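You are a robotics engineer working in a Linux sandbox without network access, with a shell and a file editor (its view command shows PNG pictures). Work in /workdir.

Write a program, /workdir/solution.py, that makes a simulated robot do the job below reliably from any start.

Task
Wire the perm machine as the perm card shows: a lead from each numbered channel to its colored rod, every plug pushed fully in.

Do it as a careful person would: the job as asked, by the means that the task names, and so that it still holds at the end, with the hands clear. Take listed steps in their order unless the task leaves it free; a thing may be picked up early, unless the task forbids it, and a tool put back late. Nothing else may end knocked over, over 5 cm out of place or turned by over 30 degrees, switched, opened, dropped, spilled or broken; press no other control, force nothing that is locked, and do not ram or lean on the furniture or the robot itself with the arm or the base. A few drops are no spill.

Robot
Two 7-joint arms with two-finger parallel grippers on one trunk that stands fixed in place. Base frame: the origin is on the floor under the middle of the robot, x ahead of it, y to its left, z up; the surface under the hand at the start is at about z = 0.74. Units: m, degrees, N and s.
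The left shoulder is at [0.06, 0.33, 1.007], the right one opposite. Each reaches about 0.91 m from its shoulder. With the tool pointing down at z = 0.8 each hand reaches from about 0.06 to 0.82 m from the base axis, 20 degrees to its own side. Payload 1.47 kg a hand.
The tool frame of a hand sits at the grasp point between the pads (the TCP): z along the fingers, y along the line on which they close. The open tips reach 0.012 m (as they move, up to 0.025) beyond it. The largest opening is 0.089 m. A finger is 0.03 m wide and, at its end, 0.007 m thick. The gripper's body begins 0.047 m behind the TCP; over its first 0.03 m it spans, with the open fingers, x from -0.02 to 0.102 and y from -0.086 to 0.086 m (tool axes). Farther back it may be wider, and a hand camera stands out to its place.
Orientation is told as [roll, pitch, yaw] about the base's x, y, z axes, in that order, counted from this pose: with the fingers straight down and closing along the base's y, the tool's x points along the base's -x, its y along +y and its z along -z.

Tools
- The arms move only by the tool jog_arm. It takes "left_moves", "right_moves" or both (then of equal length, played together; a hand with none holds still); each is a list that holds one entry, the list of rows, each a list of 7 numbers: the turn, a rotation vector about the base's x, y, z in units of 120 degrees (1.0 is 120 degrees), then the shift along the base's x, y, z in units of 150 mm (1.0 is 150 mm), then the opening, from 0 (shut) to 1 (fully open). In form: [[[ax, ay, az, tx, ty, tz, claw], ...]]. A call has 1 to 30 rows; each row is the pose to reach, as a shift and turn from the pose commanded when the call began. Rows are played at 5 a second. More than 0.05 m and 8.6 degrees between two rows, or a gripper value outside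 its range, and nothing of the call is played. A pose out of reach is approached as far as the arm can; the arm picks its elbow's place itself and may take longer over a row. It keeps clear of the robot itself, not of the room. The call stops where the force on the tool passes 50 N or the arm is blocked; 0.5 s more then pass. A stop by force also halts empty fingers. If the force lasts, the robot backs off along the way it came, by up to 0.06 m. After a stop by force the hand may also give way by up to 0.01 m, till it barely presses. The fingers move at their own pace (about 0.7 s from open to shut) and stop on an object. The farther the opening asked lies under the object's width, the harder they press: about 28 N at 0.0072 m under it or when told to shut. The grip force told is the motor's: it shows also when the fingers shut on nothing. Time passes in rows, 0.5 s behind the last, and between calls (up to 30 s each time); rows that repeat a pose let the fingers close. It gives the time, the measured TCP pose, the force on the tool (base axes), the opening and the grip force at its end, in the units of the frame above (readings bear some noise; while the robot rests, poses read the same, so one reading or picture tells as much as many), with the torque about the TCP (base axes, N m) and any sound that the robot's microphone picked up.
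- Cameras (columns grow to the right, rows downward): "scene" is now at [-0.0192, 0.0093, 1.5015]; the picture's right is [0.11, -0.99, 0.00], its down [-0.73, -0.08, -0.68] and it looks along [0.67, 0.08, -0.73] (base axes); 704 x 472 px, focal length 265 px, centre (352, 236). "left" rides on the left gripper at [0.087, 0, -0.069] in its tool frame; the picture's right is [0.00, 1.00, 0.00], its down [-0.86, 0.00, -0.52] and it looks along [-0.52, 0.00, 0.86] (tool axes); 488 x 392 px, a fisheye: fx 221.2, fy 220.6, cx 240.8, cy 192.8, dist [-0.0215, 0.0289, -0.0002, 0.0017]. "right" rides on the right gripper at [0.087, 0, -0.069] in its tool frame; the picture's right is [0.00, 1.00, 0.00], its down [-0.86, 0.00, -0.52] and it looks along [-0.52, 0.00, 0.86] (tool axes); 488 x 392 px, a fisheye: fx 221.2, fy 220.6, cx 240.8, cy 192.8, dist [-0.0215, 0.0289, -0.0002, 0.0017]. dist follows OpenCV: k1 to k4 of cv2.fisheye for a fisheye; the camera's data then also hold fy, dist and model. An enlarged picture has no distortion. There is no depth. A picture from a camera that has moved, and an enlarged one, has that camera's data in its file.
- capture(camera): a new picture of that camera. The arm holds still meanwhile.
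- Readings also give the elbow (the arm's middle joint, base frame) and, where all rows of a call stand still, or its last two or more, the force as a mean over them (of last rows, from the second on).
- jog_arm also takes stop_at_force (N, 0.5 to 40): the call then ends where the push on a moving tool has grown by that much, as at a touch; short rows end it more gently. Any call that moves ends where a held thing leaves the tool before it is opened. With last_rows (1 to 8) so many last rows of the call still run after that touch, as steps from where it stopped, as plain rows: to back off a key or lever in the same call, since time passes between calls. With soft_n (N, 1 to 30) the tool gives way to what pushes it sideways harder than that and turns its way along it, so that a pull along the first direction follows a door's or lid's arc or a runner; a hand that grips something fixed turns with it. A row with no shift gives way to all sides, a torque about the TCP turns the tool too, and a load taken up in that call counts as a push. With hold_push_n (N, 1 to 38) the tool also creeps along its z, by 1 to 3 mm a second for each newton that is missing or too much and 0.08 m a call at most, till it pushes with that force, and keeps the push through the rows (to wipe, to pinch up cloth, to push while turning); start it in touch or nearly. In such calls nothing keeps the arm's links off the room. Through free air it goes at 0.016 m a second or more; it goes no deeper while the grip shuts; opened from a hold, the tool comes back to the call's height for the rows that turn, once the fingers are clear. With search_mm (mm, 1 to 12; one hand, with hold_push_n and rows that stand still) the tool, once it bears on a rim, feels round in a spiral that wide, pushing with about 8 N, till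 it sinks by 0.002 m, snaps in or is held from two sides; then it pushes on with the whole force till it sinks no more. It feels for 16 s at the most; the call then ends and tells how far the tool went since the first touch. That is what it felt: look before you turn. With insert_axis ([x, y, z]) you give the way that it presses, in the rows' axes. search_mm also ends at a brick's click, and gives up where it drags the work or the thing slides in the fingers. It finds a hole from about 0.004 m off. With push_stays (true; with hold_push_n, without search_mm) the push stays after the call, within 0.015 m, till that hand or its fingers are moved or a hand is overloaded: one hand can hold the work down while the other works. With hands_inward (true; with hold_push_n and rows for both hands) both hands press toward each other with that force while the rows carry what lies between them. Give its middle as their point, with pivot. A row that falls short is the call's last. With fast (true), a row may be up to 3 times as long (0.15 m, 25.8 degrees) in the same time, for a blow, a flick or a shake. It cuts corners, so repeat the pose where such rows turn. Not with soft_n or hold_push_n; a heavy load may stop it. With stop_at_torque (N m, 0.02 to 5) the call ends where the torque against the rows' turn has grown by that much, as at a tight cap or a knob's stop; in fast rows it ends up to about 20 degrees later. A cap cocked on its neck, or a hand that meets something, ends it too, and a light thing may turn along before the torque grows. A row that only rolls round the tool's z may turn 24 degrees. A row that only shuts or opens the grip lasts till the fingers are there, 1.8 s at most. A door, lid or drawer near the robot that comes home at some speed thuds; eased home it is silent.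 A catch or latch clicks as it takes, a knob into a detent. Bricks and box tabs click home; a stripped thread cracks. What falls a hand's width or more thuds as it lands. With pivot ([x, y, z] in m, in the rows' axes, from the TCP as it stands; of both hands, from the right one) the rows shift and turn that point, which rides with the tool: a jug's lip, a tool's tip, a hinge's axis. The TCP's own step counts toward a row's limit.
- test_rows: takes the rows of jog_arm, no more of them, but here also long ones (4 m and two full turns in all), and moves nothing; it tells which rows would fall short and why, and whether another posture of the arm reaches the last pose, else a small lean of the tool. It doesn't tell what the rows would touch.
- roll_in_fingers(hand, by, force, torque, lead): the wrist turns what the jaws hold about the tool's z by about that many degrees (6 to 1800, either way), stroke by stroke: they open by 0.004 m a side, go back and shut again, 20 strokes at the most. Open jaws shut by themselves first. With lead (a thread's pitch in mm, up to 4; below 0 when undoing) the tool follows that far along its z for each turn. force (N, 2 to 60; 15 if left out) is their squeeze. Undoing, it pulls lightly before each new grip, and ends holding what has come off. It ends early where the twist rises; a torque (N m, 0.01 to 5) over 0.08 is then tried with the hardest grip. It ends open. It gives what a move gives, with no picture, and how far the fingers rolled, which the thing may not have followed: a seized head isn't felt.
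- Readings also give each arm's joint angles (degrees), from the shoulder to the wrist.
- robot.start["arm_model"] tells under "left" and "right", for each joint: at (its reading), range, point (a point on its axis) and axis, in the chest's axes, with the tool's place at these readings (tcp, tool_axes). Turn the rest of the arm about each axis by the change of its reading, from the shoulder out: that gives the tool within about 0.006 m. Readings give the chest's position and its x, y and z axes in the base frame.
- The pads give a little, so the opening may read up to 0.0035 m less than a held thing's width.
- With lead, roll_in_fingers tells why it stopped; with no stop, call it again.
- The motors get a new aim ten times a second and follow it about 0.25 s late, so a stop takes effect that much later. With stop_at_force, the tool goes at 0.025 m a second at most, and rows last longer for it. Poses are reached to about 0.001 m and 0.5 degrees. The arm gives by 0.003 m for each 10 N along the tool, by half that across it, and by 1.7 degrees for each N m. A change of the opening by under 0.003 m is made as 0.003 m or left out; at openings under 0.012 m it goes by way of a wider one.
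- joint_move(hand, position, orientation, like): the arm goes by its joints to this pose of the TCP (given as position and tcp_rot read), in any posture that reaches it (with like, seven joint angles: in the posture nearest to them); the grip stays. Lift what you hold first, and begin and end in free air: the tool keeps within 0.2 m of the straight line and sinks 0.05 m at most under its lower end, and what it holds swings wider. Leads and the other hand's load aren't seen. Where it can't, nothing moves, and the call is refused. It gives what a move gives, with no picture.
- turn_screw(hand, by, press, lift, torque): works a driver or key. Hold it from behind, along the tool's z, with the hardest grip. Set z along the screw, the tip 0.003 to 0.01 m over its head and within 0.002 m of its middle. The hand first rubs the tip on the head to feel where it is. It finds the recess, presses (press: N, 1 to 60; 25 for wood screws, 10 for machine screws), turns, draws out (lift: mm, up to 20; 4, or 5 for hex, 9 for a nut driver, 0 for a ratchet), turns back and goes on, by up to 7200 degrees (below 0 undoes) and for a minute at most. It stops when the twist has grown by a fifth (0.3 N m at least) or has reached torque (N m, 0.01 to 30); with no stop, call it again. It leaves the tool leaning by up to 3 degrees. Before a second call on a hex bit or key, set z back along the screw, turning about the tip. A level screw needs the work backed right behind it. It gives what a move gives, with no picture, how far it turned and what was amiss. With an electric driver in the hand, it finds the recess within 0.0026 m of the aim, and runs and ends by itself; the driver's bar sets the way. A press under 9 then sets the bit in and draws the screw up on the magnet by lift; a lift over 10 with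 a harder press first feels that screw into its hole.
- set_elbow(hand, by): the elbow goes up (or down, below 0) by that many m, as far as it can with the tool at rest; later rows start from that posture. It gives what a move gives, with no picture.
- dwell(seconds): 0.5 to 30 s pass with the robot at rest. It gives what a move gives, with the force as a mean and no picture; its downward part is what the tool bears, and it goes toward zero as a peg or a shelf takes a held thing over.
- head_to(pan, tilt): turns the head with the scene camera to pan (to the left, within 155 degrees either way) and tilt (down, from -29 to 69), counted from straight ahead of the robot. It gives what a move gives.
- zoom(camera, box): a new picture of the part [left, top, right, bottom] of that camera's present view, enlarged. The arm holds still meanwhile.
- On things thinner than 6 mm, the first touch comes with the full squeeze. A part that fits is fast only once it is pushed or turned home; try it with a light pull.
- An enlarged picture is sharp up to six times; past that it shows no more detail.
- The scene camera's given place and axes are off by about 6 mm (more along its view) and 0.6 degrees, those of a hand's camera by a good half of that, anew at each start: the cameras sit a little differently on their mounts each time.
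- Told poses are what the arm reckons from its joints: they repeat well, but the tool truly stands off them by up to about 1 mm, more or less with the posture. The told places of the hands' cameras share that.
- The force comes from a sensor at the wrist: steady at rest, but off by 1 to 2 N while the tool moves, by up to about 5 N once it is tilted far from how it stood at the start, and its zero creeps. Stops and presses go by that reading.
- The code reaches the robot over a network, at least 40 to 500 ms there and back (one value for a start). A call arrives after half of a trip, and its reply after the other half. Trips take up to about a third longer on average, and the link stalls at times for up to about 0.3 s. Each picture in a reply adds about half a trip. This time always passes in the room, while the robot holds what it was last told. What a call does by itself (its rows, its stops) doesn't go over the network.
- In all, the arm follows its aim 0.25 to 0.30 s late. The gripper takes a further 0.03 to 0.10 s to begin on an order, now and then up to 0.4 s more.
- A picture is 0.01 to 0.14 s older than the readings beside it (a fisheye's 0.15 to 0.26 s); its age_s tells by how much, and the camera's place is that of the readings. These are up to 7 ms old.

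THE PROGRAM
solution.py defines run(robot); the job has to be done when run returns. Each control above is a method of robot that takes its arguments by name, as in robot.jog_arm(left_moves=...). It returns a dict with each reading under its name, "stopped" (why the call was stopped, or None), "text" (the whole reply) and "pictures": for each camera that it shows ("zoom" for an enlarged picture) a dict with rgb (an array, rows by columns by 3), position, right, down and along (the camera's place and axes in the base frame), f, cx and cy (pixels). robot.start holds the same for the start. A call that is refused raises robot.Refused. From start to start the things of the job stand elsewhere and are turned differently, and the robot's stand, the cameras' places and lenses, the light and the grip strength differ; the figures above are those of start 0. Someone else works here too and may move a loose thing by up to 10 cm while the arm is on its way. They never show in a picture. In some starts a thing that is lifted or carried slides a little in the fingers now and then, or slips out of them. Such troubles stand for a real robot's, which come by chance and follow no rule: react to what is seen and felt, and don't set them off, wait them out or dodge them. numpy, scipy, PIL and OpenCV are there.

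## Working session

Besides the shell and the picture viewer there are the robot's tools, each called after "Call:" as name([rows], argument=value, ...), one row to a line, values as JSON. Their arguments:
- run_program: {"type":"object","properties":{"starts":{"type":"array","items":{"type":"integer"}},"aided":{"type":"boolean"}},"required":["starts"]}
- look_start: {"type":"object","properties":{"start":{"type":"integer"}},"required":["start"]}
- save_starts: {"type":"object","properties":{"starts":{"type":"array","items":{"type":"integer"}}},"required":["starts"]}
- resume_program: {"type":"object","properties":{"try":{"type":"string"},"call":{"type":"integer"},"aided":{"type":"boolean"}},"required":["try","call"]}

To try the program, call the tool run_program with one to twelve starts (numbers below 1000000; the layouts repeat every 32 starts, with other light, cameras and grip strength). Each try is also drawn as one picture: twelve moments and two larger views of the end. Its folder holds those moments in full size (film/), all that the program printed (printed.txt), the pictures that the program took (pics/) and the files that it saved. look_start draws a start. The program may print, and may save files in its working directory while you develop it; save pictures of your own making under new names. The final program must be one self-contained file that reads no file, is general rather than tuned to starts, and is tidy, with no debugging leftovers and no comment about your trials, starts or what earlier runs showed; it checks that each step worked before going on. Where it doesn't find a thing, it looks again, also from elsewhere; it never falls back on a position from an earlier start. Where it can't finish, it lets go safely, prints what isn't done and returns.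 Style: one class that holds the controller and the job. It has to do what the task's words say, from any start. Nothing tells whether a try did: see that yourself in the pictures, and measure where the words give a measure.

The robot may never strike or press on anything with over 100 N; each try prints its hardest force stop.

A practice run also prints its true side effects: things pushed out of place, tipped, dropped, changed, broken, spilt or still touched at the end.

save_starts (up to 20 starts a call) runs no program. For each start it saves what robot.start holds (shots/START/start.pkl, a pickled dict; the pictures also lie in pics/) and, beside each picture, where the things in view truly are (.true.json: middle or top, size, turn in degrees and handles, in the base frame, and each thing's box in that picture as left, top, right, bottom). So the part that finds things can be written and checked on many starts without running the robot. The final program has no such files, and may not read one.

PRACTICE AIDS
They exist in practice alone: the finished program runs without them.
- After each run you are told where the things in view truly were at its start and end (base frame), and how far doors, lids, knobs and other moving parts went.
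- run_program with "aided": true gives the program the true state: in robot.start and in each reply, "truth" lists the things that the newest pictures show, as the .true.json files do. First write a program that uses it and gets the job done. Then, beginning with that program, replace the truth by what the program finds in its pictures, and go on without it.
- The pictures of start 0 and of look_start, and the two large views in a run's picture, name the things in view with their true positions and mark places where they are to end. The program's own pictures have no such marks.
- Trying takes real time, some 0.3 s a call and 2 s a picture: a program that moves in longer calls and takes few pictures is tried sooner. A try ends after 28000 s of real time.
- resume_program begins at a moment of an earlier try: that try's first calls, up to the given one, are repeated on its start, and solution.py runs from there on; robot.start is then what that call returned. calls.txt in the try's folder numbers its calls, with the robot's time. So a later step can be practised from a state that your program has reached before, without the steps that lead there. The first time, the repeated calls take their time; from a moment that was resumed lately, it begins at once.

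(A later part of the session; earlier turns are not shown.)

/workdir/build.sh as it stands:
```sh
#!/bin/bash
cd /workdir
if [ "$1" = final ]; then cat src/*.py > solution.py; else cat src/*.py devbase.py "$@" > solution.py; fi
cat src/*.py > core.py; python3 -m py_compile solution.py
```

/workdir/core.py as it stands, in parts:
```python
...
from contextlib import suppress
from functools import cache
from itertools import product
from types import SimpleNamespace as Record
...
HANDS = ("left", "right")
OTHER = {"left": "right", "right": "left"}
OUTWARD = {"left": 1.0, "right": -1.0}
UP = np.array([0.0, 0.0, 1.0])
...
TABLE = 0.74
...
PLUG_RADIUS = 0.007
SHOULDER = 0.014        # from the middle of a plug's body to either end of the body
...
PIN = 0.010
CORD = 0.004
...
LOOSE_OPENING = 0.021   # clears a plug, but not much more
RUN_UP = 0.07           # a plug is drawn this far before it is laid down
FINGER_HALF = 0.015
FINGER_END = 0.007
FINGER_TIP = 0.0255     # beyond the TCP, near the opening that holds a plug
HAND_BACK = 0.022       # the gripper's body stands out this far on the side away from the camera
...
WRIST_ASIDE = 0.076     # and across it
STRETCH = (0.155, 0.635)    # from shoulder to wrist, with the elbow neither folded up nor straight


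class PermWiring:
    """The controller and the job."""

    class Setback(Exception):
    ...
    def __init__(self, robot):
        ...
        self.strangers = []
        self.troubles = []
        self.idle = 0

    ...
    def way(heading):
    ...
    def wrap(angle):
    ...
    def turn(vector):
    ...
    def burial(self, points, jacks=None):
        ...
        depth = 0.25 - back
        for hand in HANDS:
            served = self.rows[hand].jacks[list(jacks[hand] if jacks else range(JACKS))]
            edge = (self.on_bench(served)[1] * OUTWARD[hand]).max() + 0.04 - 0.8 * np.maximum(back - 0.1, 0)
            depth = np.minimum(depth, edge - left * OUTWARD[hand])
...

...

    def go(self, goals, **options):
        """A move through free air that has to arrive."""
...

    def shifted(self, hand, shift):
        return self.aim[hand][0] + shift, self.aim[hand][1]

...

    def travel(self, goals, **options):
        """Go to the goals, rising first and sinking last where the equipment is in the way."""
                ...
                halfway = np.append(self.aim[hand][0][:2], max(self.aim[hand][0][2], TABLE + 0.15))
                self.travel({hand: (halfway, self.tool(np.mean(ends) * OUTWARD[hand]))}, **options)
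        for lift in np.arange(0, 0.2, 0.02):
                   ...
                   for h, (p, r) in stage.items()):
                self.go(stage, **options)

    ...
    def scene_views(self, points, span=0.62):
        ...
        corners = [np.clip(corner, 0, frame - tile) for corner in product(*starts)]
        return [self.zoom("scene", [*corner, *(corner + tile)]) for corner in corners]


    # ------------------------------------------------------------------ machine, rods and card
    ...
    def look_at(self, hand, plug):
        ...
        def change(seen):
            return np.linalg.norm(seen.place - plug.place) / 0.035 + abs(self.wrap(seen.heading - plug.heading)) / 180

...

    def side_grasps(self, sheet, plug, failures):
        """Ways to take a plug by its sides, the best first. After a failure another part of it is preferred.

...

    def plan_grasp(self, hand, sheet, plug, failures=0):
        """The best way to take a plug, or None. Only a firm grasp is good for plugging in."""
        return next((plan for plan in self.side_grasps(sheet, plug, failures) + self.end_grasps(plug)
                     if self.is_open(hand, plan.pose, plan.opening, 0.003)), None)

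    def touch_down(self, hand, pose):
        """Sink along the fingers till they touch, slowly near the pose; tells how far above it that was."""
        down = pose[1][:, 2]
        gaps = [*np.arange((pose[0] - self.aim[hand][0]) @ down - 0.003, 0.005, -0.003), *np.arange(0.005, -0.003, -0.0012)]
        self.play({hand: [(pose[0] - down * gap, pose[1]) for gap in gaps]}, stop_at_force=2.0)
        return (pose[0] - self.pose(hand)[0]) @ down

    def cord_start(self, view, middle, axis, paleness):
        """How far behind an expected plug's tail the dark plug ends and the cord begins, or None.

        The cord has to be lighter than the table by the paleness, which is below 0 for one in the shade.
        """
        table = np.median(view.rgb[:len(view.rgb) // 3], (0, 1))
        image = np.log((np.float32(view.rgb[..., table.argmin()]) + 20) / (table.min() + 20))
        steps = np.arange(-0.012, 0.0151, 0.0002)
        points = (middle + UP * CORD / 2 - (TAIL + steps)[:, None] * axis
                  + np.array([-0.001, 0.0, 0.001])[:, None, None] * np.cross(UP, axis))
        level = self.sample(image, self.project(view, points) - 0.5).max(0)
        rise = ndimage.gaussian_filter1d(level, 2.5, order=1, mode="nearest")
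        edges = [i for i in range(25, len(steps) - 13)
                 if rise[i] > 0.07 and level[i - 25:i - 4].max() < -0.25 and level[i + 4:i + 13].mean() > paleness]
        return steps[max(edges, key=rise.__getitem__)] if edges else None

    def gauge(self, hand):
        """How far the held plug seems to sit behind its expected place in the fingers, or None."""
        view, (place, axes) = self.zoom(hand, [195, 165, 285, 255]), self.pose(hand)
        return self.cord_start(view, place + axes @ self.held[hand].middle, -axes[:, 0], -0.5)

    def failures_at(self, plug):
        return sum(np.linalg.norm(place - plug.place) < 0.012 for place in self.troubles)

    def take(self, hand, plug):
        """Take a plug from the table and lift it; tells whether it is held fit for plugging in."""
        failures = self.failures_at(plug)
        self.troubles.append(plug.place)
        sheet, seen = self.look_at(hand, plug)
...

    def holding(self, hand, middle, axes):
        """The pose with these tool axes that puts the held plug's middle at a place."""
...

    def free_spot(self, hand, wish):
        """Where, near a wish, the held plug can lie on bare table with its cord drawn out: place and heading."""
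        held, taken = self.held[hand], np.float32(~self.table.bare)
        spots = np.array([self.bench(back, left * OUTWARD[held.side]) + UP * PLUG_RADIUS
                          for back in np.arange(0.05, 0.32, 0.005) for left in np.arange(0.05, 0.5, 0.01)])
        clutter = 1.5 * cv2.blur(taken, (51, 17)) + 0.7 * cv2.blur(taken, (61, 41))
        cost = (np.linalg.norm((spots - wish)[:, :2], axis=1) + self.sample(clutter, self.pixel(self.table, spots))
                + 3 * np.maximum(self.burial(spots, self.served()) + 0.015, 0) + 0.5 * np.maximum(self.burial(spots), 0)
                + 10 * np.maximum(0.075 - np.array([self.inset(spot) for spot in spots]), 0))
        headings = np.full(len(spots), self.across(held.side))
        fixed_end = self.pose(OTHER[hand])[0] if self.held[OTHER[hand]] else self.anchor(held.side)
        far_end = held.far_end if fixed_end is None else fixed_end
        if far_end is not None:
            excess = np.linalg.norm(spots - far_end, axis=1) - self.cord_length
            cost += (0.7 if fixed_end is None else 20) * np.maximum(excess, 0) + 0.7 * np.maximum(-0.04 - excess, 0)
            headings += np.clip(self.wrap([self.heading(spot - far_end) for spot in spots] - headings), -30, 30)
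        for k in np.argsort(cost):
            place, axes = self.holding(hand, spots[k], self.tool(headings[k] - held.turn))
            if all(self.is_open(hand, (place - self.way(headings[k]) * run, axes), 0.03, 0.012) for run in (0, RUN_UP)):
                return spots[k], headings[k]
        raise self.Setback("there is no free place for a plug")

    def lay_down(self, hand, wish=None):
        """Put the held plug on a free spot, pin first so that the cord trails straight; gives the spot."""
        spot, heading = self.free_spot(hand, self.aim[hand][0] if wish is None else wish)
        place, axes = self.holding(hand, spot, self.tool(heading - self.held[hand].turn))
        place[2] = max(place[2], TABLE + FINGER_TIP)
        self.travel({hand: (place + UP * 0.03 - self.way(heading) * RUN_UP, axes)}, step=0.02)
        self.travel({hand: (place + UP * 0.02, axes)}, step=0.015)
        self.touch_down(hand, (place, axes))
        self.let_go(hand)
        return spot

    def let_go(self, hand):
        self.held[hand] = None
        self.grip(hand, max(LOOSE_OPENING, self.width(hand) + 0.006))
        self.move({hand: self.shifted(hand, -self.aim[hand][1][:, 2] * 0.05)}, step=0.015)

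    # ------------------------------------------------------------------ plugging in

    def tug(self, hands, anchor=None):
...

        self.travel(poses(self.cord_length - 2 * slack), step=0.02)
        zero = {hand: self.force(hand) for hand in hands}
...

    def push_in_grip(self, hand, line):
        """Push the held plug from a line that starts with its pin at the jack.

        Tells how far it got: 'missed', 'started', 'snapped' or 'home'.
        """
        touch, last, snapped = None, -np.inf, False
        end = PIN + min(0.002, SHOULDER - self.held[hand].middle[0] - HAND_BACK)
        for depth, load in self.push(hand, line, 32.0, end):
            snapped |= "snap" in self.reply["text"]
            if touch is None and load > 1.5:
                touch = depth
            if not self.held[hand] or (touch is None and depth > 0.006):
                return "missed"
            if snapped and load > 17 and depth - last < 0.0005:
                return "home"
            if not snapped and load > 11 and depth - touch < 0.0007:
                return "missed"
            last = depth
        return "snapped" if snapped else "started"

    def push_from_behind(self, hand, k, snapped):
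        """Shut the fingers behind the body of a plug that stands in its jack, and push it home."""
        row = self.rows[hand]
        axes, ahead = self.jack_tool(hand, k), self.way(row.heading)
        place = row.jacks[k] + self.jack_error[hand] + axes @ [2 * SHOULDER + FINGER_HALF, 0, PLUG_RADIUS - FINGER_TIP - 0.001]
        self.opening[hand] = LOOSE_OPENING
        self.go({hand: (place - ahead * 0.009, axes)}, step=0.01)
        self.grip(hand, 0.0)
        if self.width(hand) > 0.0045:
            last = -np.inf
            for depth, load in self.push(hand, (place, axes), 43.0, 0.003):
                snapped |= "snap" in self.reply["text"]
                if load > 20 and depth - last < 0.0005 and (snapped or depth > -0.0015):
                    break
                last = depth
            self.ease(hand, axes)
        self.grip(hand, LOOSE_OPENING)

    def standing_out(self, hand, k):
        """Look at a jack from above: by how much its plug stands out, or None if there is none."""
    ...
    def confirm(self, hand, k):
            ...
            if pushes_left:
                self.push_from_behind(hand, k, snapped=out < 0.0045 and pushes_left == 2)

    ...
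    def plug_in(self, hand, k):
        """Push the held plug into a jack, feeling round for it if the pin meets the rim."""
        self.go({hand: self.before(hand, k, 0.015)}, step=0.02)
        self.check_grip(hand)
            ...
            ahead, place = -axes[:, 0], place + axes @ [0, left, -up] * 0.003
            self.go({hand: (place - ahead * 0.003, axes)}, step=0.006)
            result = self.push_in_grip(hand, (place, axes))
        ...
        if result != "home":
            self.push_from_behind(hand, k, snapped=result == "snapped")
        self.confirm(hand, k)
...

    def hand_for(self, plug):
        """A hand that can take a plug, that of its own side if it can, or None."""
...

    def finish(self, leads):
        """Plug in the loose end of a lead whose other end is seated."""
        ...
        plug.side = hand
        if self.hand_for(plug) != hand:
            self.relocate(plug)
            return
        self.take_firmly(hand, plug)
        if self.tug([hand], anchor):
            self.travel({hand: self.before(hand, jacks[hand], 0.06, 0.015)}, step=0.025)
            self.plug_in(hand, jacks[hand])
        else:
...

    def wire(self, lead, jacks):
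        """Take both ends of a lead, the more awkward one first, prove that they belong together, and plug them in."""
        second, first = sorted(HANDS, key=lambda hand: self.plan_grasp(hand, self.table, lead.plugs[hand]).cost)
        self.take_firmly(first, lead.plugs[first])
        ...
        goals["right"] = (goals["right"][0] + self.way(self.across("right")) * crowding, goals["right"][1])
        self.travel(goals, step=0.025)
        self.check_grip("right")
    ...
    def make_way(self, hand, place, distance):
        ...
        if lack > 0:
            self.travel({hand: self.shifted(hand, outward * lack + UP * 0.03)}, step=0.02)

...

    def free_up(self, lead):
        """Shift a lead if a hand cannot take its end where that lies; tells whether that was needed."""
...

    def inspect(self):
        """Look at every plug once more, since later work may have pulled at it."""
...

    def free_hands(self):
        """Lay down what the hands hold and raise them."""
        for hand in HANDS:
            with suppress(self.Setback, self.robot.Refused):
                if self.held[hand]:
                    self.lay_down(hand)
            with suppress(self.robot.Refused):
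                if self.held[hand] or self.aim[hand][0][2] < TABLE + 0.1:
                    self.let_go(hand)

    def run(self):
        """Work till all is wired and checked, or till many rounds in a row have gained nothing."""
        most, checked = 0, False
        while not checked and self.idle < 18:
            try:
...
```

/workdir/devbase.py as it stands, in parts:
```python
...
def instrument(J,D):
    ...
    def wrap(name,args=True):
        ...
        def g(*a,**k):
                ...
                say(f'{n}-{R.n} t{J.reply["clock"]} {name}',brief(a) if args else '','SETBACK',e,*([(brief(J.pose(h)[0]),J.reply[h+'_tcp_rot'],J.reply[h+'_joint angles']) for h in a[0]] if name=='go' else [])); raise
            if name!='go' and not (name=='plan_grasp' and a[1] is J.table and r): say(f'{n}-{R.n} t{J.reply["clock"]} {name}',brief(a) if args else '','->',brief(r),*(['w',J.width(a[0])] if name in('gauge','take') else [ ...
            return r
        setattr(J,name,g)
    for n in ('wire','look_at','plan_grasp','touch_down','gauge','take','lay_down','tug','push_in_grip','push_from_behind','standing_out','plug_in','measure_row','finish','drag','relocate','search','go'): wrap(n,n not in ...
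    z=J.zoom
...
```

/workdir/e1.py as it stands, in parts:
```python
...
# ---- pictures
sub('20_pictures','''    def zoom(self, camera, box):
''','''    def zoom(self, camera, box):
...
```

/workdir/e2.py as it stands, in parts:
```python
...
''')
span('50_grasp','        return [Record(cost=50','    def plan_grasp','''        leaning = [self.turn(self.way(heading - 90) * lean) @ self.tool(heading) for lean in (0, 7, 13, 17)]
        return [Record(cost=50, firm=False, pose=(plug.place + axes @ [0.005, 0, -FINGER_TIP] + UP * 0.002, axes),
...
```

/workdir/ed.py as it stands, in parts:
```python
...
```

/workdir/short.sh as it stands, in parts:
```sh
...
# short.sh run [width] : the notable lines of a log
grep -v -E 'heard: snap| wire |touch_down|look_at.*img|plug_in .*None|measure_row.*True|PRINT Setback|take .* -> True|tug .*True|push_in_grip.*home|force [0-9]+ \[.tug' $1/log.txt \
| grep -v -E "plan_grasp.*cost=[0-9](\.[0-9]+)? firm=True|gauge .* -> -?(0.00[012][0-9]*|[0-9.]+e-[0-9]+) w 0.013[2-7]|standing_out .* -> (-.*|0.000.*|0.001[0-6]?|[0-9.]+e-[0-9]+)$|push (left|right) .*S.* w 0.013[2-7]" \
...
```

```bash
cd /workdir && python3 - <<'E'
from ed import *
# ---- head
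sub('00_head','from functools import cache\n','from functools import cache, partial\n')
sub('00_head','''STRETCH = (0.155, 0.635)    # from shoulder to wrist, with the elbow neither folded up nor straight
''','''STRETCH = (0.155, 0.635)    # from shoulder to wrist, with the elbow neither folded up nor straight

# Forces, in N.
TOUCH = 2.0
SNAG = 6.0              # a carried plug's cord that pulls this hard is caught on something
''')
sub('00_head','''        self.troubles = []
''','''        self.tries = []
        self.snapped = False
''')
# ---- motion
sub('10_motion','''        for hand in HANDS:
            if self.held[hand]:
                self.last_held''','''        self.snapped |= "snap" in self.reply["text"]
        for hand in HANDS:
            if self.held[hand]:
                self.last_held''')
span('10_motion','    def go(self','    def shifted(','''    def go(self, goals, step=0.04):
        """A move through free air that has to arrive. Plugs are carried by feel, and set down if they snag."""
        feel = {"stop_at_force": SNAG} if any(self.held[hand] for hand in goals) else {}
        for _ in range(2):
            finished = self.move(goals, step, **feel)
            if finished and not all(self.arrived(hand, goal) for hand, goal in goals.items()):
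                self.move(goals, rows=3)
            goals = {hand: goal for hand, goal in goals.items() if not self.arrived(hand, goal)}
            self.aim.update({hand: self.pose(hand) for hand in goals})
            if not goals:
                return
            if not finished:
                break
        for hand in goals:
            if self.held[hand]:
                self.set_down(hand)
        raise self.Setback(f"the {' and '.join(goals)} hand did not get where it was sent")

''')
sub('10_motion','def travel(self, goals, **options):','def travel(self, goals):')
sub('10_motion','OUTWARD[hand]))}, **options)','OUTWARD[hand]))})')
sub('10_motion','self.go(stage, **options)','self.go(stage)')
# ---- grasp
sub('50_grasp','''/ 0.035 + abs(self.wrap(seen.heading - plug.heading)) / 180''','''/ 0.035 + abs(self.wrap(seen.heading - plug.heading)) / 270''')
span('50_grasp','    def side_grasps(','    def cord_start(','''    def plan_grasp(self, hand, sheet, plug, failures=0):
        """The best way to take a plug by its sides, or None. Only a firm grasp is good for plugging in.

        Near the machine the hand rolls away from it, and beside a cord the fingers stop on top of that.
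        After a failure another part of the plug is preferred.
        """
        along, across, heights = self.clutter(sheet, plug)
        wish, plans = (0.0105, 0.0075, -0.012, 0.018)[failures % 4], []
        for behind, opening in product((0.018, 0.013, 0.0105, 0.0075, 0.0, -0.006, -0.012, -0.018),
                                       (LOOSE_OPENING, 0.018)):
            beside = (np.abs(across) > PLUG_RADIUS + 0.0007) & (np.abs(across) < opening / 2 + FINGER_END + 0.001)
            floor = heights[np.abs(along + behind) < FINGER_HALF + 0.001][:, beside].max()
            for yaw, roll in product((0, 12, -12), (0, 10, -10, 17, -17)):
                axes, gap = self.tool(plug.heading + yaw, roll), opening + abs(yaw) * 0.0005
                lowest = (gap / 2 + FINGER_END) * abs(axes[2, 1]) + min(floor, CORD)
                depth = (PLUG_RADIUS - lowest) / -axes[2, 2]
                firm = depth > 0.002 and 0.004 < behind < 0.014 and floor < PLUG_RADIUS
                cost = (abs(behind - wish) * (1500 if failures else 200) + (opening < LOOSE_OPENING)
                        + abs(yaw) * 0.6 + abs(roll) * 0.4 + floor * 2000 + 12 * (not firm))
                place = plug.place - self.way(plug.heading) * behind - axes[:, 2] * (FINGER_TIP - depth)
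                if depth > -0.001:
                    plans.append(Record(cost=cost, firm=firm, pose=(place, axes), opening=gap, on_table=not floor,
                                        rise=0.0004 - (gap / 2 - PLUG_RADIUS) * abs(axes[2, 1])))
        return next((plan for plan in sorted(plans, key=lambda plan: plan.cost)
                     if self.is_open(hand, plan.pose, plan.opening, 0.003)), None)

    def plan_pinch(self, hand, plug):
        """A way to pinch a plug by the ends of its body with the hand's flat side to the equipment, or None."""
        heading = self.rows[hand].heading
        askew = (plug.heading - heading) % 180 - 90
        if abs(askew) > 35 or self.on_bench(plug.place)[0] > 0.055:
            return None
        for share, lean in product((1.0, 0.5, 0.0), (0, 7, 13, 17)):
            axes = self.turn(self.way(heading - 90) * lean) @ self.tool(heading + askew * share)
            pose = plug.place + axes @ [0.005, 0, -FINGER_TIP] + UP * 0.002, axes
            if self.is_open(hand, pose, 0.038, 0.003):
                return Record(pose=pose, opening=0.038, rise=0.0012)
        return None

    def touch_down(self, hand, pose):
        """Sink along the fingers till they touch, slowly near the pose; tells how far above it that was."""
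        down = pose[1][:, 2]
        gaps = [*np.arange((pose[0] - self.aim[hand][0]) @ down - 0.003, 0.005, -0.003),
                *np.arange(0.005, -0.003, -0.0012)]
        self.play({hand: [(pose[0] - down * gap, pose[1]) for gap in gaps]}, stop_at_force=TOUCH)
        return (pose[0] - self.pose(hand)[0]) @ down

    def close_on(self, hand, plan):
        """Lower the fingers as planned and shut them; tells how far above the planned pose they landed."""
        if not plan:
            raise self.Setback("there is no room for the hand at a plug")
        place, axes = plan.pose
        self.opening[hand] = plan.opening
        self.travel({hand: (place - axes[:, 2] * 0.03, axes)})
        high = self.touch_down(hand, plan.pose)
        self.grip(hand, 0.0, UP * plan.rise)
        if self.width(hand) < 0.009:
            raise self.Setback("the fingers did not close on a plug")
        return high

''')
span('50_grasp','    def failures_at(','    def holding(','''    def tried(self, deed, plug):
        """How often something was tried on a plug that still lies where it lay."""
        return sum(name == deed and np.linalg.norm(place - plug.place) < 0.012 for name, place in self.tries)

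    def take(self, hand, plug):
        """Take a plug from the table and lift it; tells whether it is held fit for plugging in."""
        failures = self.tried("take", plug)
        self.tries.append(("take", plug.place))
        sheet, seen = self.look_at(hand, plug)
        plan = self.plan_grasp(hand, sheet, seen, failures)
        high, axes = self.close_on(hand, plan), plan.pose[1]
        middle = seen.place + UP * (high if high > PLUG_RADIUS or (plan.on_table and high < 0.002) else 0.0)
        held = self.held[hand] = Record(middle=(middle - self.pose(hand)[0]) @ axes * [1, 0, 1],
                                        side=plug.side, far_end=plug.far_end)
        self.go({hand: self.shifted(hand, UP * 0.035 + axes[:, 0] * 0.008 - axes[:, 2] * [0.05, 0.05, 0])})
        self.tries.pop()
        return plan.firm and high < PLUG_RADIUS and held.middle[2] < FINGER_TIP - 0.0015 and self.sits_well(hand)

    def slide_out(self, plug):
        """Pinch a plug that lies too near the equipment, and slide it out along the table."""
        hand = plug.side
        self.tries.append(("slide", plug.place))
        seen = self.look_at(hand, plug)[1]
        self.close_on(hand, self.plan_pinch(hand, seen))
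        away = self.way(self.rows[hand].heading) * (self.on_bench(seen.place)[0] - 0.072)
        self.move({hand: self.shifted(hand, away + UP * 0.001)}, stop_at_force=2 * SNAG)
        self.let_go(hand)

    def sits_well(self, hand):
        """Whether a plug sits in the fingers as expected: square, level and not slid."""
        slid = self.gauge(hand) if self.held[hand] else None
        return slid is not None and abs(slid) < 0.0026 and abs(self.width(hand) - 2 * PLUG_RADIUS) < 0.0013

''')
span('50_grasp','    def free_spot(','    def let_go(','''    def free_spot(self, hand, wish):
        """Where, near a wish, the held plug can lie on bare table with its cord drawn out: place and heading."""
        held, taken = self.held[hand], np.float32(~self.table.bare)
        backs, sides = np.array(list(product(np.arange(0.05, 0.32, 0.005), np.arange(0.05, 0.46, 0.01)))).T
        spots = np.array([self.bench(*spot) for spot in zip(backs, sides * OUTWARD[held.side])]) + UP * PLUG_RADIUS
        clutter = 1.5 * cv2.blur(taken, (51, 17)) + 0.7 * cv2.blur(taken, (61, 41))
        cost = (np.linalg.norm((spots - wish)[:, :2], axis=1) + self.sample(clutter, self.pixel(self.table, spots))
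                + 3 * np.maximum(self.burial(spots, self.served()) + 0.015, 0) + 0.5 * np.maximum(self.burial(spots), 0)
                + 3 * np.maximum(0.25 - sides, 0) + 10 * np.maximum([0.075 - self.inset(spot) for spot in spots], 0))
        headings = np.full(len(spots), self.across(held.side))
        fixed_end = self.pose(OTHER[hand])[0] if self.held[OTHER[hand]] else self.anchor(held.side)
        far_end = held.far_end if fixed_end is None else fixed_end
        if far_end is not None:
            excess = np.linalg.norm(spots - far_end, axis=1) - self.cord_length
            cost += (0.7 if fixed_end is None else 20) * np.maximum(excess, 0) + 0.7 * np.maximum(-0.04 - excess, 0)
            headings += np.clip(self.wrap([self.heading(spot - far_end) for spot in spots] - headings), -30, 30)
        for k in np.argsort(cost):
            place, axes = self.holding(hand, spots[k], self.tool(headings[k]))
            if all(self.is_open(hand, (place - self.way(headings[k]) * run, axes), 0.03, 0.012) for run in (0, RUN_UP)):
                return spots[k], headings[k]
        raise self.Setback("there is no free place for a plug")

    def lay_down(self, hand, wish=None):
        """Put the held plug on a free spot, pin first so that the cord trails straight; gives the spot."""
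        spot, heading = self.free_spot(hand, self.aim[hand][0] if wish is None else wish)
        place, axes = self.holding(hand, spot, self.tool(heading))
        place[2] = max(place[2], TABLE + FINGER_TIP)
        self.travel({hand: (place + UP * 0.03 - self.way(heading) * RUN_UP, axes)})
        self.travel({hand: (place + UP * 0.02, axes)})
        self.touch_down(hand, (place, axes))
        self.let_go(hand)
        return spot

    def set_down(self, hand):
        """Give way to the cord's pull, sink till the plug touches, and let go."""
        (place, axes), pull = self.aim[hand], self.force(hand)
        place = place + 0.02 * pull / max(np.linalg.norm(pull), SNAG)
        self.move({hand: (np.append(place[:2], TABLE + FINGER_TIP), axes)}, step=0.005, stop_at_force=TOUCH)
        self.let_go(hand)

''')
# ---- wire
sub('60_wire','self.travel(poses(self.cord_length - 2 * slack), step=0.02)','self.travel(poses(self.cord_length - 2 * slack))')
span('60_wire','    def push_in_grip(','    def standing_out(','''    def push_in_grip(self, hand, line):
        """Push the held plug from a line that starts with its pin at the jack.

        Tells how far it got: 'missed', 'started' or 'home'.
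        """
        touch, last, self.snapped = None, -np.inf, False
        end = PIN + min(0.002, SHOULDER - self.held[hand].middle[0] - HAND_BACK)
        for depth, load in self.push(hand, line, 32.0, end):
            if touch is None and load > 1.5:
                touch = depth
            if not self.held[hand] or (touch is None and depth > 0.007):
                return "missed"
            if self.snapped and load > 17 and depth - last < 0.0005:
                return "home"
            if not self.snapped and load > 11 and depth - touch < 0.0007:
                return "missed"
            last = depth
        return "started"

    def push_from_behind(self, hand, k):
        """Shut the fingers behind the body of a plug that stands in its jack, and push it home."""
        row = self.rows[hand]
        axes, ahead = self.jack_tool(hand, k), self.way(row.heading)
        place = (row.jacks[k] + self.jack_error[hand]
                 + axes @ [2 * SHOULDER + FINGER_HALF, 0, PLUG_RADIUS - FINGER_TIP - 0.001])
        self.opening[hand] = LOOSE_OPENING
        self.go({hand: (place - ahead * 0.009, axes)}, step=0.01)
        self.grip(hand, 0.0)
        if self.width(hand) > 0.0045:
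            last = -np.inf
            for depth, load in self.push(hand, (place, axes), 43.0, 0.003):
                if load > 20 and depth - last < 0.0005 and (self.snapped or depth > -0.0015):
                    break
                last = depth
            self.ease(hand, axes)
        self.grip(hand, LOOSE_OPENING)

''')
sub('60_wire','''                self.push_from_behind(hand, k, snapped=out < 0.0045 and pushes_left == 2)''','''                self.snapped = out < 0.0045 and pushes_left == 2
                self.push_from_behind(hand, k)''')
sub('60_wire','self.go({hand: self.before(hand, k, 0.015)}, step=0.02)','self.go({hand: self.before(hand, k, 0.015)})')
sub('60_wire','self.go({hand: (place - ahead * 0.003, axes)}, step=0.006)','self.go({hand: (place - ahead * 0.004, axes)})')
sub('60_wire','''self.push_from_behind(hand, k, snapped=result == "snapped")''','''self.push_from_behind(hand, k)''')
# ---- job
span('70_job','    def hand_for(','    def finish(','''    def taker(self, plug):
        """A hand that can take a plug, that of its own side if it can, and its plan; or None, None."""
        plans = ((hand, self.plan_grasp(hand, self.table, plug)) for hand in (plug.side, OTHER[plug.side]))
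        return next(((hand, plan) for hand, plan in plans if plan), (None, None))

    def relocate(self, plug):
        hand = self.taker(plug)[0] or plug.side
        self.take(hand, plug)
        self.lay_down(hand)

    def drag(self, plug):
        """Lift one plug high, which draws out a hidden or hemmed-in far end."""
        if plug.far_end is not None:
            self.tries.append(("drag", plug.far_end))
        hand = plug.side = self.taker(plug)[0] or plug.side
        self.take(hand, plug)
        self.held[hand].far_end = None
        foot = self.bench(0.24, (0.33, 0.2)[self.idle % 2] * OUTWARD[hand])
        self.travel({hand: (foot + UP * 0.1, self.tool(self.across(hand)))})
        self.move({hand: self.shifted(hand, UP * (0.25, 0.38, 0.38)[self.idle % 3])}, stop_at_force=SNAG)
        if not self.held[hand]:
            raise self.Setback("a plug slipped out of the fingers")
        self.lay_down(hand, self.bench(0.2, 0.42 * OUTWARD[hand]))

''')
sub('70_job','''        if self.hand_for(plug) != hand:
            self.relocate(plug)
            return
        self.take_firmly(hand, plug)
        if self.tug([hand], anchor):
            self.travel({hand: self.before(hand, jacks[hand], 0.06, 0.015)}, step=0.025)
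''','''        if self.taker(plug)[0] != hand:
            (self.slide_out if self.plan_pinch(hand, plug) else self.relocate)(plug)
            return
        self.take_firmly(hand, plug)
        if self.tug([hand], anchor):
            self.travel({hand: self.before(hand, jacks[hand], 0.06, 0.015)})
''')
sub('70_job','''    def wire(self, lead, jacks):
        """Take both ends of a lead, the more awkward one first, prove that they belong together, and plug them in."""
''','''    def wire(self, lead):
        """Take both ends of a lead, the more awkward one first, prove that they belong together, and plug them in."""
        jacks = self.open_leads()[0]
''')
sub('70_job','self.travel(goals, step=0.025)','self.travel(goals)')
sub('70_job','outward * lack + UP * 0.03)}, step=0.02)','outward * lack + UP * 0.03)})')
span('70_job','    def free_up(','    def inspect(','''    def options(self, lead, rank):
        """What may be done next with a lead, as (cost, deed). What was tried in vain costs more each time.

        First the plugs are shifted that lie close by the equipment or where the next cord will hang.
        Then the most urgent lead is wired, or freed for that; the others come in only if all this fails.
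        """
        takers = {hand: self.taker(plug) for hand, plug in lead.plugs.items()}
        ready = {hand: taker == hand and plan.firm for hand, (taker, plan) in takers.items()}
        effort = {hand: (plan.cost / 30 if plan else 5.0) + 0.6 * self.tried("take", lead.plugs[hand])
                  for hand, (_, plan) in takers.items()}
        delay = 2.0 + (4.0 + 0.2 * rank if rank else 0.0)
        if all(ready.values()):
            yield delay + 1.2 * sum(self.tried("take", plug) for plug in lead.plugs.values()), partial(self.wire, lead)
        for hand, plug in lead.plugs.items():
            hemmed_in = not ready[hand] and self.on_bench(plug.place)[0] < 0.06
            in_the_way = rank and self.burial(plug.place, self.served()) > 0.01
            if self.idle < 9 and (hemmed_in or in_the_way):
                cost = 0.0
            elif not ready[hand] or self.tried("take", plug):
                cost = delay + 1.2 * ready[hand]
            else:
                continue
            yield cost + effort[hand], partial(self.relocate, plug)
            if self.plan_pinch(hand, plug):
                yield cost + 0.7 + 0.6 * self.tried("slide", plug), partial(self.slide_out, plug)
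            yield (cost + 0.9 + 0.6 * self.tried("drag", plug) + effort[OTHER[hand]],
                   partial(self.drag, lead.plugs[OTHER[hand]]))

    def advance(self):
        """Look at the table and take the job one step further."""
        leads, plugs = sorted(self.survey(), key=self.urgency, reverse=True), self.table.plugs
        at_edge = [plug for plug in plugs if self.inset(plug.place) < 0.025 and self.tried("take", plug) < 2]
        odd = [plug for plug in plugs if plug.far_end is None]
        if not plugs:
            raise self.Setback("no loose plug was found")
        if at_edge:
            self.relocate(at_edge[0])
        elif self.unfinished():
            self.finish(leads)
        elif odd and (not leads or self.idle < 3):
            self.drag(min(odd, key=partial(self.tried, "take")))
        else:
            options = [option for rank, lead in enumerate(leads) for option in self.options(lead, rank)]
            min(options, key=lambda option: option[0])[1]()

''')
span('70_job','    def free_hands(','    def run(','''    def free_hands(self):
        """Lay down what the hands hold and raise them."""
        for hand in HANDS:
            with suppress(self.Setback, self.robot.Refused):
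                if self.held[hand]:
                    self.lay_down(hand)
            with suppress(self.robot.Refused):
                if self.held[hand]:
                    self.set_down(hand)
                elif self.aim[hand][0][2] < TABLE + 0.1:
                    self.let_go(hand)

''')
sub('70_job','self.idle < 18','self.idle < 24')
sub('20_pictures','''for corner in corners]

''','''for corner in corners]
''')
E
sed -i "s/'finish','drag','relocate','search','go')/'finish','drag','relocate','search','slide_out','set_down','go')/" devbase.py
sed -i "s/if name!='go' and not (name=='plan_grasp' and a\[1\] is J.table and r)/if name!='go' and not (name=='plan_grasp' and a[1] is J.table)/" devbase.py
grep -n "troubles\|failures_at\|hand_for\|\.turn\b[^(]\|step=" src/*.py; ./build.sh; python3 -m pyflakes core.py
```

```text
src/10_motion.py:48:    def move(self, goals, step=0.04, rows=1, **options):
src/10_motion.py:65:    def go(self, goals, step=0.04):
src/50_grasp.py:199:        self.move({hand: (np.append(place[:2], TABLE + FINGER_TIP), axes)}, step=0.005, stop_at_force=TOUCH)
src/50_grasp.py:205:        self.move({hand: self.shifted(hand, -self.aim[hand][1][:, 2] * 0.05)}, step=0.015)
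src/60_wire.py:22:            self.move(poses(length), step=0.005, rows=2)
src/60_wire.py:26:        self.move(poses(length - 0.05), step=0.012)
src/60_wire.py:94:        self.go({hand: (place - ahead * 0.009, axes)}, step=0.01)
src/60_wire.py:111:            self.go({hand: (middle + axes @ [back, 0, -0.075], axes)}, step=0.02)
src/60_wire.py:155:            self.move({hand: (place - ahead * 0.005, axes)}, step=0.004)
python3.13: No module named pyflakes
```

```bash
cd /workdir && cat > ex.py <<'E'
CASES={60.3:('029_start5',51,2),51.4:('029_start4',51,3),249.3:('029_start7',201,2),101.7:('029_start6',89,2),657.8:('029_start6',557,4),442.6:('029_start4',343,5),1934.7:('029_start4',1317,3)}
def body(J):
    run,n,rounds=CASES[min(CASES,key=lambda t:abs(t-J.reply['clock']))]; say('case',run,n,J.reply['clock'])
    restore(J,run,n); J.idle=0; J.robot.n=n; J.robot.r.head_to
    for _ in range(rounds):
        try:
            if J.open_leads(): J.advance()
        except J.Setback as e: say('PRINT',e); J.free_hands()
        J.idle+=1
    J.survey()
E
./build.sh ex.py; sed -n '49,53p' runs/029_start5/calls.txt | cut -c1-100
```

```text
49 62.8 s zoom
50 63.4 s zoom
51 63.9 s zoom
52 73.5 s jog_arm
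53 74.8 s dwell
```

Call:
resume_program(try="029_start5", call=51)

```text
start 5: the program ran to its end; ended at 228 s after 105 calls; force stops 0; side effects: none; picture: runs/030_start5/film.png
truly, at the start (base frame, m): perm lead middle [0.306, 0.113, 0.742]; perm lead plug middle [0.293, 0.423, 0.747], turned 25.0 degrees; perm lead plug middle [0.32, -0.197, 0.747], turned 23.0 degrees; perm lead middle [0.355, 0.194, 0.743]; perm lead plug middle [0.355, 0.502, 0.747], turned 158.0 degrees; perm lead plug middle [0.454, -0.082, 0.748], turned 19.0 degrees; perm lead middle [0.397, 0.106, 0.742]; perm lead plug middle [0.416, 0.416, 0.747], turned 158.0 degrees; perm lead plug middle [0.379, -0.204, 0.747], turned 16.0 degrees; perm lead middle [0.432, 0.2, 0.742]; perm lead plug middle [0.426, 0.511, 0.747], turned 161.0 degrees; perm lead plug middle [0.439, -0.111, 0.747], turned 156.0 degrees; perm lead middle [0.566, 0.023, 0.746]; perm lead plug middle [0.578, 0.333, 0.747], turned -179.0 degrees; perm lead plug middle [0.56, -0.286, 0.747], turned 7.0 degrees; perm lead middle [0.515, 0.191, 0.742]
truly, at the end (base frame, m): perm lead middle [0.306, 0.113, 0.742]; perm lead plug middle [0.293, 0.423, 0.747], turned 25.0 degrees; perm lead plug middle [0.32, -0.197, 0.747], turned 23.0 degrees; perm lead middle [0.355, 0.194, 0.743]; perm lead plug middle [0.355, 0.502, 0.747], turned 158.0 degrees; perm lead plug middle [0.454, -0.082, 0.748], turned 19.0 degrees; perm lead middle [0.397, 0.106, 0.742]; perm lead plug middle [0.416, 0.416, 0.747], turned 158.0 degrees; perm lead plug middle [0.379, -0.204, 0.747], turned 16.0 degrees; perm lead middle [0.432, 0.2, 0.742]; perm lead plug middle [0.426, 0.511, 0.747], turned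 161.0 degrees; perm lead plug middle [0.439, -0.111, 0.747], turned 156.0 degrees; perm lead middle [0.548, 0.056, 0.757]; perm lead plug middle [0.596, 0.225, 0.78], turned 90.0 degrees; perm lead plug middle [0.596, -0.055, 0.78], turned 90.0 degrees; perm lead middle [0.514, 0.191, 0.742]
```

```bash
cd /workdir && sed 's/\[-\?[0-9.]*, .*\]$//; s/place=//g; s/,0.7470//g' runs/030_start5/log.txt | cut -c1-160
```

```text
case 029_start5 51 63.9
== 58 t63.9 survey 14 0.578 [9, 31, 6, 25, 11, 9, 6] {'left': set(), 'right': set()}
58-61 t78.6 look_at [left {(0.5776,0.3335) score=0.7586 heading=88.4}] -> [img {(0.5787,0.3333) score=0.8586 heading=90.73}]
64-65 t89.6 touch_down [left [(0.5706,0.3333,0.7737) R]] -> -0.0004359
58-69 t96.7 slide_out [{(0.5776,0.3335) score=0.7586 heading=88.4}] -> None
== 78 t102.5 survey 14 0.578 [34, 6, 25, 11, 11, 9, 7] {'left': set(), 'right': set()}
78-81 t117.0 look_at [left {(0.5383,0.3339) score=0.7398 heading=90.98}] -> [img {(0.5391,0.3341) score=0.7487 heading=97.6}]
81-81 t117.0 plan_grasp  -> {cost=8 firm=True opening=0.021}
82-83 t124.0 touch_down [left [(0.5405,0.3237,0.7695) R]] -> -0.0005
85-87 t129.2 gauge [left] -> 0.001 w 0.0136
78-87 t129.2 take [left {(0.5383,0.3339) score=0.7398 heading=90.98}] -> True w 0.0136
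87-90 t134.7 look_at [right {(0.5588,-0.2868) score=0.8364 heading=-80.92}] -> [img {(0.5602,-0.2872) score=0.8947 heading=-82.58}]
90-90 t134.7 plan_grasp  -> {cost=0 firm=True opening=0.021}
91-92 t142.4 touch_down [right [(0.5588,-0.2768,0.7655) R]] -> -0.0003
94-96 t147.6 gauge [right] -> 0.0014 w 0.0136
87-96 t147.6 take [right {(0.5588,-0.2868) score=0.8364 heading=-80.92}] -> True w 0.0136
   force 103 ['tug', 'wire'] {'left': [-0.4, -3.1, -0.1], 'right': [0.3, 2.6, -0.1]}
96-104 t159.8 tug [[left right]] -> True
105-107 t170.1 gauge [right] -> 0.0012 w 0.0136
108-110 t174.8 gauge [left] -> 0.0002 w 0.0136
   ** 120 ['heard: snap']
   push left -2.4/-0 -0.8/0 1.3/0 2.6/1 3.5/5 4.8/8 5.4/10 8.0/11 10.0/13S 10.1/20 off [-0.9 -1. ] w 0.0136 
111-121 t187.6 push_in_grip [left [(0.5751,0.2259,0.8022) R]] -> home
123-126 t193.3 standing_out [left 5] -> -0.0004
107-126 t193.3 plug_in [left 5] -> None
127-129 t198.0 gauge [right] -> 0.0014 w 0.0136
   ** 140 ['heard: snap']
   push right -2.4/-0 -0.2/0 1.3/0 2.5/3 3.5/6 5.2/10 5.6/13 6.3/18 7.1/23 11.0/19S 11.2/25 off [-0.1 -0.1] w 0.0136 
130-141 t211.8 push_in_grip [right [(0.5753,-0.0551,0.7986) R]] -> home
143-146 t217.7 standing_out [right 3] -> -0.0006
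126-146 t217.7 plug_in [right 3] -> None
78-146 t217.7 wire [{plugs={{(0.5383,0.3339) score=0.7398 heading=90.98} {(0.5588,-0.2868) score=0.8364 heading=-80.92}} doubt=33.63}] -> None
== 156 t224.1 survey 12 0.578 [25, 155, 8, 12, 9, 7] {'left': {5}, 'right': {3}}
END {'left': {5}, 'right': {3}} elbow -0.3299 j1 -12.6 rows [array([0.6093, 0.4254, 0.6098, 0.1861]), array([ 0.6095,  0.0647,  0.6096, -0.1748])] {'left': arra
```

Call:
resume_program(try="029_start4", call=51)

```text
start 4: the program ran to its end; ended at 160 s after 65 calls; force stops 0; side effects: none; picture: runs/031_start4/film.png
truly, at the start (base frame, m): perm lead middle [0.39, 0.119, 0.742]; perm lead plug middle [0.406, 0.427, 0.747], turned 159.0 degrees; perm lead plug middle [0.356, -0.186, 0.747], turned 161.0 degrees; perm lead middle [0.44, 0.102, 0.742]; perm lead plug middle [0.44, 0.413, 0.747], turned 161.0 degrees; perm lead plug middle [0.44, -0.209, 0.747], turned 18.0 degrees; perm lead middle [0.352, 0.203, 0.743]; perm lead plug middle [0.38, 0.51, 0.747], turned 151.0 degrees; perm lead plug middle [0.391, -0.101, 0.747], turned -83.0 degrees; perm lead middle [0.618, 0.148, 0.742]; perm lead plug middle [0.598, 0.458, 0.747], turned 164.0 degrees; perm lead plug middle [0.638, -0.162, 0.747], turned 106.0 degrees; perm lead middle [0.639, 0.068, 0.742]; perm lead plug middle [0.624, 0.378, 0.747], turned 41.0 degrees; perm lead plug middle [0.653, -0.242, 0.747], turned 163.0 degrees; perm lead middle [0.533, 0.14, 0.742]
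truly, at the end (base frame, m): perm lead middle [0.39, 0.119, 0.742]; perm lead plug middle [0.406, 0.427, 0.747], turned 159.0 degrees; perm lead plug middle [0.356, -0.186, 0.747], turned 161.0 degrees; perm lead middle [0.44, 0.102, 0.742]; perm lead plug middle [0.44, 0.413, 0.747], turned 161.0 degrees; perm lead plug middle [0.44, -0.209, 0.747], turned 18.0 degrees; perm lead middle [0.352, 0.203, 0.743]; perm lead plug middle [0.38, 0.51, 0.747], turned 151.0 degrees; perm lead plug middle [0.391, -0.101, 0.747], turned -83.0 degrees; perm lead middle [0.595, 0.148, 0.742]; perm lead plug middle [0.595, 0.454, 0.747], turned -2.0 degrees; perm lead plug middle [0.589, -0.162, 0.747], turned 43.0 degrees; perm lead middle [0.629, 0.068, 0.742]; perm lead plug middle [0.587, 0.377, 0.747], turned -179.0 degrees; perm lead plug middle [0.652, -0.242, 0.747], turned 169.0 degrees; perm lead middle [0.533, 0.14, 0.742]
```

Call:
resume_program(try="029_start7", call=201)

```text
start 7: the program ran to its end; ended at 376 s after 51 calls; force stops 0; side effects: none; picture: runs/032_start7/film.png
truly, at the start (base frame, m): perm lead middle [0.298, 0.138, 0.742]; perm lead plug middle [0.308, 0.449, 0.747], turned 20.0 degrees; perm lead plug middle [0.288, -0.172, 0.747], turned 17.0 degrees; perm lead middle [0.34, 0.102, 0.742]; perm lead plug middle [0.34, 0.413, 0.747], turned 161.0 degrees; perm lead plug middle [0.34, -0.209, 0.747], turned 18.0 degrees; perm lead middle [0.364, 0.026, 0.742]; perm lead plug middle [0.376, 0.337, 0.747], turned 159.0 degrees; perm lead plug middle [0.353, -0.284, 0.747], turned 17.0 degrees; perm lead middle [0.492, 0.175, 0.742]; perm lead plug middle [0.474, 0.485, 0.747], turned 164.0 degrees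; perm lead plug middle [0.51, -0.135, 0.747], turned 97.0 degrees; perm lead middle [0.43, 0.026, 0.742]; perm lead plug middle [0.422, 0.335, 0.747], turned 32.0 degrees; perm lead plug middle [0.444, -0.283, 0.747], turned 161.0 degrees; perm lead middle [0.431, 0.145, 0.744]
truly, at the end (base frame, m): perm lead middle [0.298, 0.138, 0.742]; perm lead plug middle [0.308, 0.449, 0.747], turned 30.0 degrees; perm lead plug middle [0.288, -0.172, 0.747], turned 12.0 degrees; perm lead middle [0.334, 0.102, 0.742]; perm lead plug middle [0.34, 0.413, 0.747], turned 166.0 degrees; perm lead plug middle [0.34, -0.209, 0.747], turned 14.0 degrees; perm lead middle [0.35, 0.027, 0.742]; perm lead plug middle [0.376, 0.336, 0.747], turned 162.0 degrees; perm lead plug middle [0.353, -0.283, 0.747], turned 12.0 degrees; perm lead middle [0.408, 0.01, 0.757]; perm lead plug middle [0.546, 0.175, 0.78], turned 84.0 degrees; perm lead plug middle [0.546, -0.105, 0.78], turned 96.0 degrees; perm lead middle [0.424, 0.026, 0.742]; perm lead plug middle [0.422, 0.336, 0.747], turned 141.0 degrees; perm lead plug middle [0.444, -0.283, 0.747], turned 168.0 degrees; perm lead middle [0.408, 0.088, 0.757]
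```

Call:
resume_program(try="029_start6", call=89)

```text
start 6: the program ran to its end; ended at 240 s after 104 calls; force stops 0; side effects: none; picture: runs/033_start6/film.png
truly, at the start (base frame, m): perm lead middle [0.496, -0.092, 0.744]; perm lead plug middle [0.538, 0.21, 0.747], turned 154.0 degrees; perm lead plug middle [0.484, -0.399, 0.747], turned 12.0 degrees; perm lead middle [0.459, 0.046, 0.742]; perm lead plug middle [0.436, 0.355, 0.747], turned 165.0 degrees; perm lead plug middle [0.462, -0.264, 0.747], turned 11.0 degrees; perm lead middle [0.544, -0.018, 0.742]; perm lead plug middle [0.504, 0.276, 0.747], turned 135.0 degrees; perm lead plug middle [0.527, -0.308, 0.747], turned -14.0 degrees; perm lead middle [0.647, 0.191, 0.743]; perm lead plug middle [0.583, 0.493, 0.747], turned 173.0 degrees; perm lead plug middle [0.668, -0.115, 0.747], turned 8.0 degrees; perm lead middle [0.694, -0.073, 0.742]; perm lead plug middle [0.681, 0.236, 0.747], turned -116.0 degrees; perm lead plug middle [0.693, -0.383, 0.747], turned 164.0 degrees; perm lead middle [0.684, 0.103, 0.744]
truly, at the end (base frame, m): perm lead middle [0.496, -0.092, 0.744]; perm lead plug middle [0.538, 0.21, 0.747], turned 158.0 degrees; perm lead plug middle [0.484, -0.399, 0.747], turned 8.0 degrees; perm lead middle [0.459, 0.046, 0.742]; perm lead plug middle [0.436, 0.355, 0.747], turned 165.0 degrees; perm lead plug middle [0.462, -0.264, 0.747], turned 11.0 degrees; perm lead middle [0.542, -0.019, 0.742]; perm lead plug middle [0.504, 0.276, 0.747], turned 112.0 degrees; perm lead plug middle [0.526, -0.311, 0.747], turned -16.0 degrees; perm lead middle [0.557, 0.172, 0.743]; perm lead plug middle [0.581, 0.481, 0.747], turned 167.0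 degrees; perm lead plug middle [0.512, -0.135, 0.747], turned 7.0 degrees; perm lead middle [0.608, -0.067, 0.756]; perm lead plug middle [0.696, 0.125, 0.78], turned -128.0 degrees; perm lead plug middle [0.696, -0.155, 0.78], turned 91.0 degrees; perm lead middle [0.64, 0.101, 0.744]
```

```bash
cd /workdir && for d in runs/03[123]_*; do echo "## $d"; ./short.sh $d 150 | grep -v END; done
```

```text
## runs/031_start4
case 029_start4 51 53.6
== 58 t53.6 survey 14 0.578 [16, 6, 7, 6, 8, 5, 6]
69 slide_out [{(0.6371,-0.1621) -85.11}] -> None
== 78 t90.8 survey 14 0.578 [6, 5, 7, 6, 9, 6, 7]
   !!STOP 86 stopped in row 1 (left hand): the held thing left the tool; the commanded pose is now the measured one
88 slide_out [{(0.6254,0.3792) 89.69}] -> None
== 97 t124.9 survey 14 0.578 [6, 5, 7, 5, 9, 6, 7]
107 slide_out [{(0.6249,0.3761) 91.59}] -> None
== 116 t157.7 survey 14 0.578 [6, 7, 6, 8, 9, 6, 7]
## runs/032_start7
case 029_start7 201 252.0
== 208 t252.0 survey 10 0.576 [107, 7, 7, 7, 7]
   !!STOP 216 stopped in row 2 (left hand): the held thing left the tool; the commanded pose is now the measured one
216 slide_out [{(0.5209,0.3522) 97.79}] SETBACK the fingers did not close on a plug
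PRINT the fingers did not close on a plug
== 227 t286.7 survey 10 0.576 [300, 6, 7, 7, 7]
243 lay_down [right (0.3565,-0.3449,0.7400)] -> (0.3565,-0.3449)
243 drag [{(0.5277,-0.2691) -87.5}] -> None
== 252 t373.2 survey 10 0.576 [12, 8, 12, 17, 8]
## runs/033_start6
case 029_start6 89 102.3
== 96 t102.3 survey 14 0.578 [21, 25, 10, 8, 12, 10, 10]
107 slide_out [{(0.6794,0.2359) 95.16}] -> None
== 116 t135.6 survey 14 0.578 [27, 7, 18, 8, 11, 9, 10]
== 193 t239.1 survey 12 0.578 [16, 10, 8, 10, 10, 10]
```

```bash
cd /workdir && python3 - <<'E'
from ed import *
sub('50_grasp','opening=0.038, rise=0.0012)','opening=0.038, rise=0.0008)')
sub('50_grasp','def close_on(self, hand, plan):','def close_on(self, hand, plan, opening=0.0):')
sub('50_grasp','self.grip(hand, 0.0, UP * plan.rise)','self.grip(hand, opening, UP * plan.rise)')
sub('50_grasp','self.close_on(hand, self.plan_pinch(hand, seen))','self.close_on(hand, self.plan_pinch(hand, seen), 2 * SHOULDER - 0.002)')
sub('50_grasp','away + UP * 0.001)','away)')
E
sed -i "s/('029_start4',51,3)/('029_start4',51,2)/; s/('029_start7',201,2)/('029_start7',201,1)/" ex.py
python3 - <<'E'
s=open('/workdir/devbase.py').read()
s=s.replace("'slide_out','set_down','go')","'slide_out','set_down','close_on','go')").replace("if name in('gauge','take') else []","if name in('gauge','take') else ['w',J.width(a[0]),J.force(a[0])] if name=='close_on' else []").replace("n not in('plan_grasp','finish','search')","n not in('plan_grasp','finish','search','close_on')")
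open('/workdir/devbase.py','w').write(s)
s=open('/workdir/short.sh').read().replace("|touch_down|","|touch_down|close_on.*w 0.01[345]|")
open('/workdir/short.sh','w').write(s)
E
./build.sh ex.py
```

```text
(no output)
```

Call:
resume_program(try="029_start4", call=51)

```text
start 4: the program ran to its end; ended at 127 s after 46 calls; force stops 0; side effects: none; picture: runs/034_start4/film.png
truly, at the start (base frame, m): perm lead middle [0.39, 0.119, 0.742]; perm lead plug middle [0.406, 0.427, 0.747], turned 159.0 degrees; perm lead plug middle [0.356, -0.186, 0.747], turned 161.0 degrees; perm lead middle [0.44, 0.102, 0.742]; perm lead plug middle [0.44, 0.413, 0.747], turned 161.0 degrees; perm lead plug middle [0.44, -0.209, 0.747], turned 18.0 degrees; perm lead middle [0.352, 0.203, 0.743]; perm lead plug middle [0.38, 0.51, 0.747], turned 151.0 degrees; perm lead plug middle [0.391, -0.101, 0.747], turned -83.0 degrees; perm lead middle [0.618, 0.148, 0.742]; perm lead plug middle [0.598, 0.458, 0.747], turned 164.0 degrees; perm lead plug middle [0.638, -0.162, 0.747], turned 106.0 degrees; perm lead middle [0.639, 0.068, 0.742]; perm lead plug middle [0.624, 0.378, 0.747], turned 41.0 degrees; perm lead plug middle [0.653, -0.242, 0.747], turned 163.0 degrees; perm lead middle [0.533, 0.14, 0.742]
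truly, at the end (base frame, m): perm lead middle [0.39, 0.119, 0.742]; perm lead plug middle [0.406, 0.427, 0.747], turned 159.0 degrees; perm lead plug middle [0.356, -0.186, 0.747], turned 161.0 degrees; perm lead middle [0.44, 0.102, 0.742]; perm lead plug middle [0.44, 0.413, 0.747], turned 161.0 degrees; perm lead plug middle [0.44, -0.209, 0.747], turned 18.0 degrees; perm lead middle [0.352, 0.203, 0.743]; perm lead plug middle [0.38, 0.51, 0.747], turned 151.0 degrees; perm lead plug middle [0.391, -0.101, 0.747], turned -83.0 degrees; perm lead middle [0.595, 0.148, 0.742]; perm lead plug middle [0.594, 0.455, 0.747], turned 16.0 degrees; perm lead plug middle [0.589, -0.162, 0.747], turned 124.0 degrees; perm lead middle [0.629, 0.073, 0.742]; perm lead plug middle [0.589, 0.381, 0.747], turned 171.0 degrees; perm lead plug middle [0.652, -0.237, 0.747], turned 170.0 degrees; perm lead middle [0.533, 0.14, 0.742]
```

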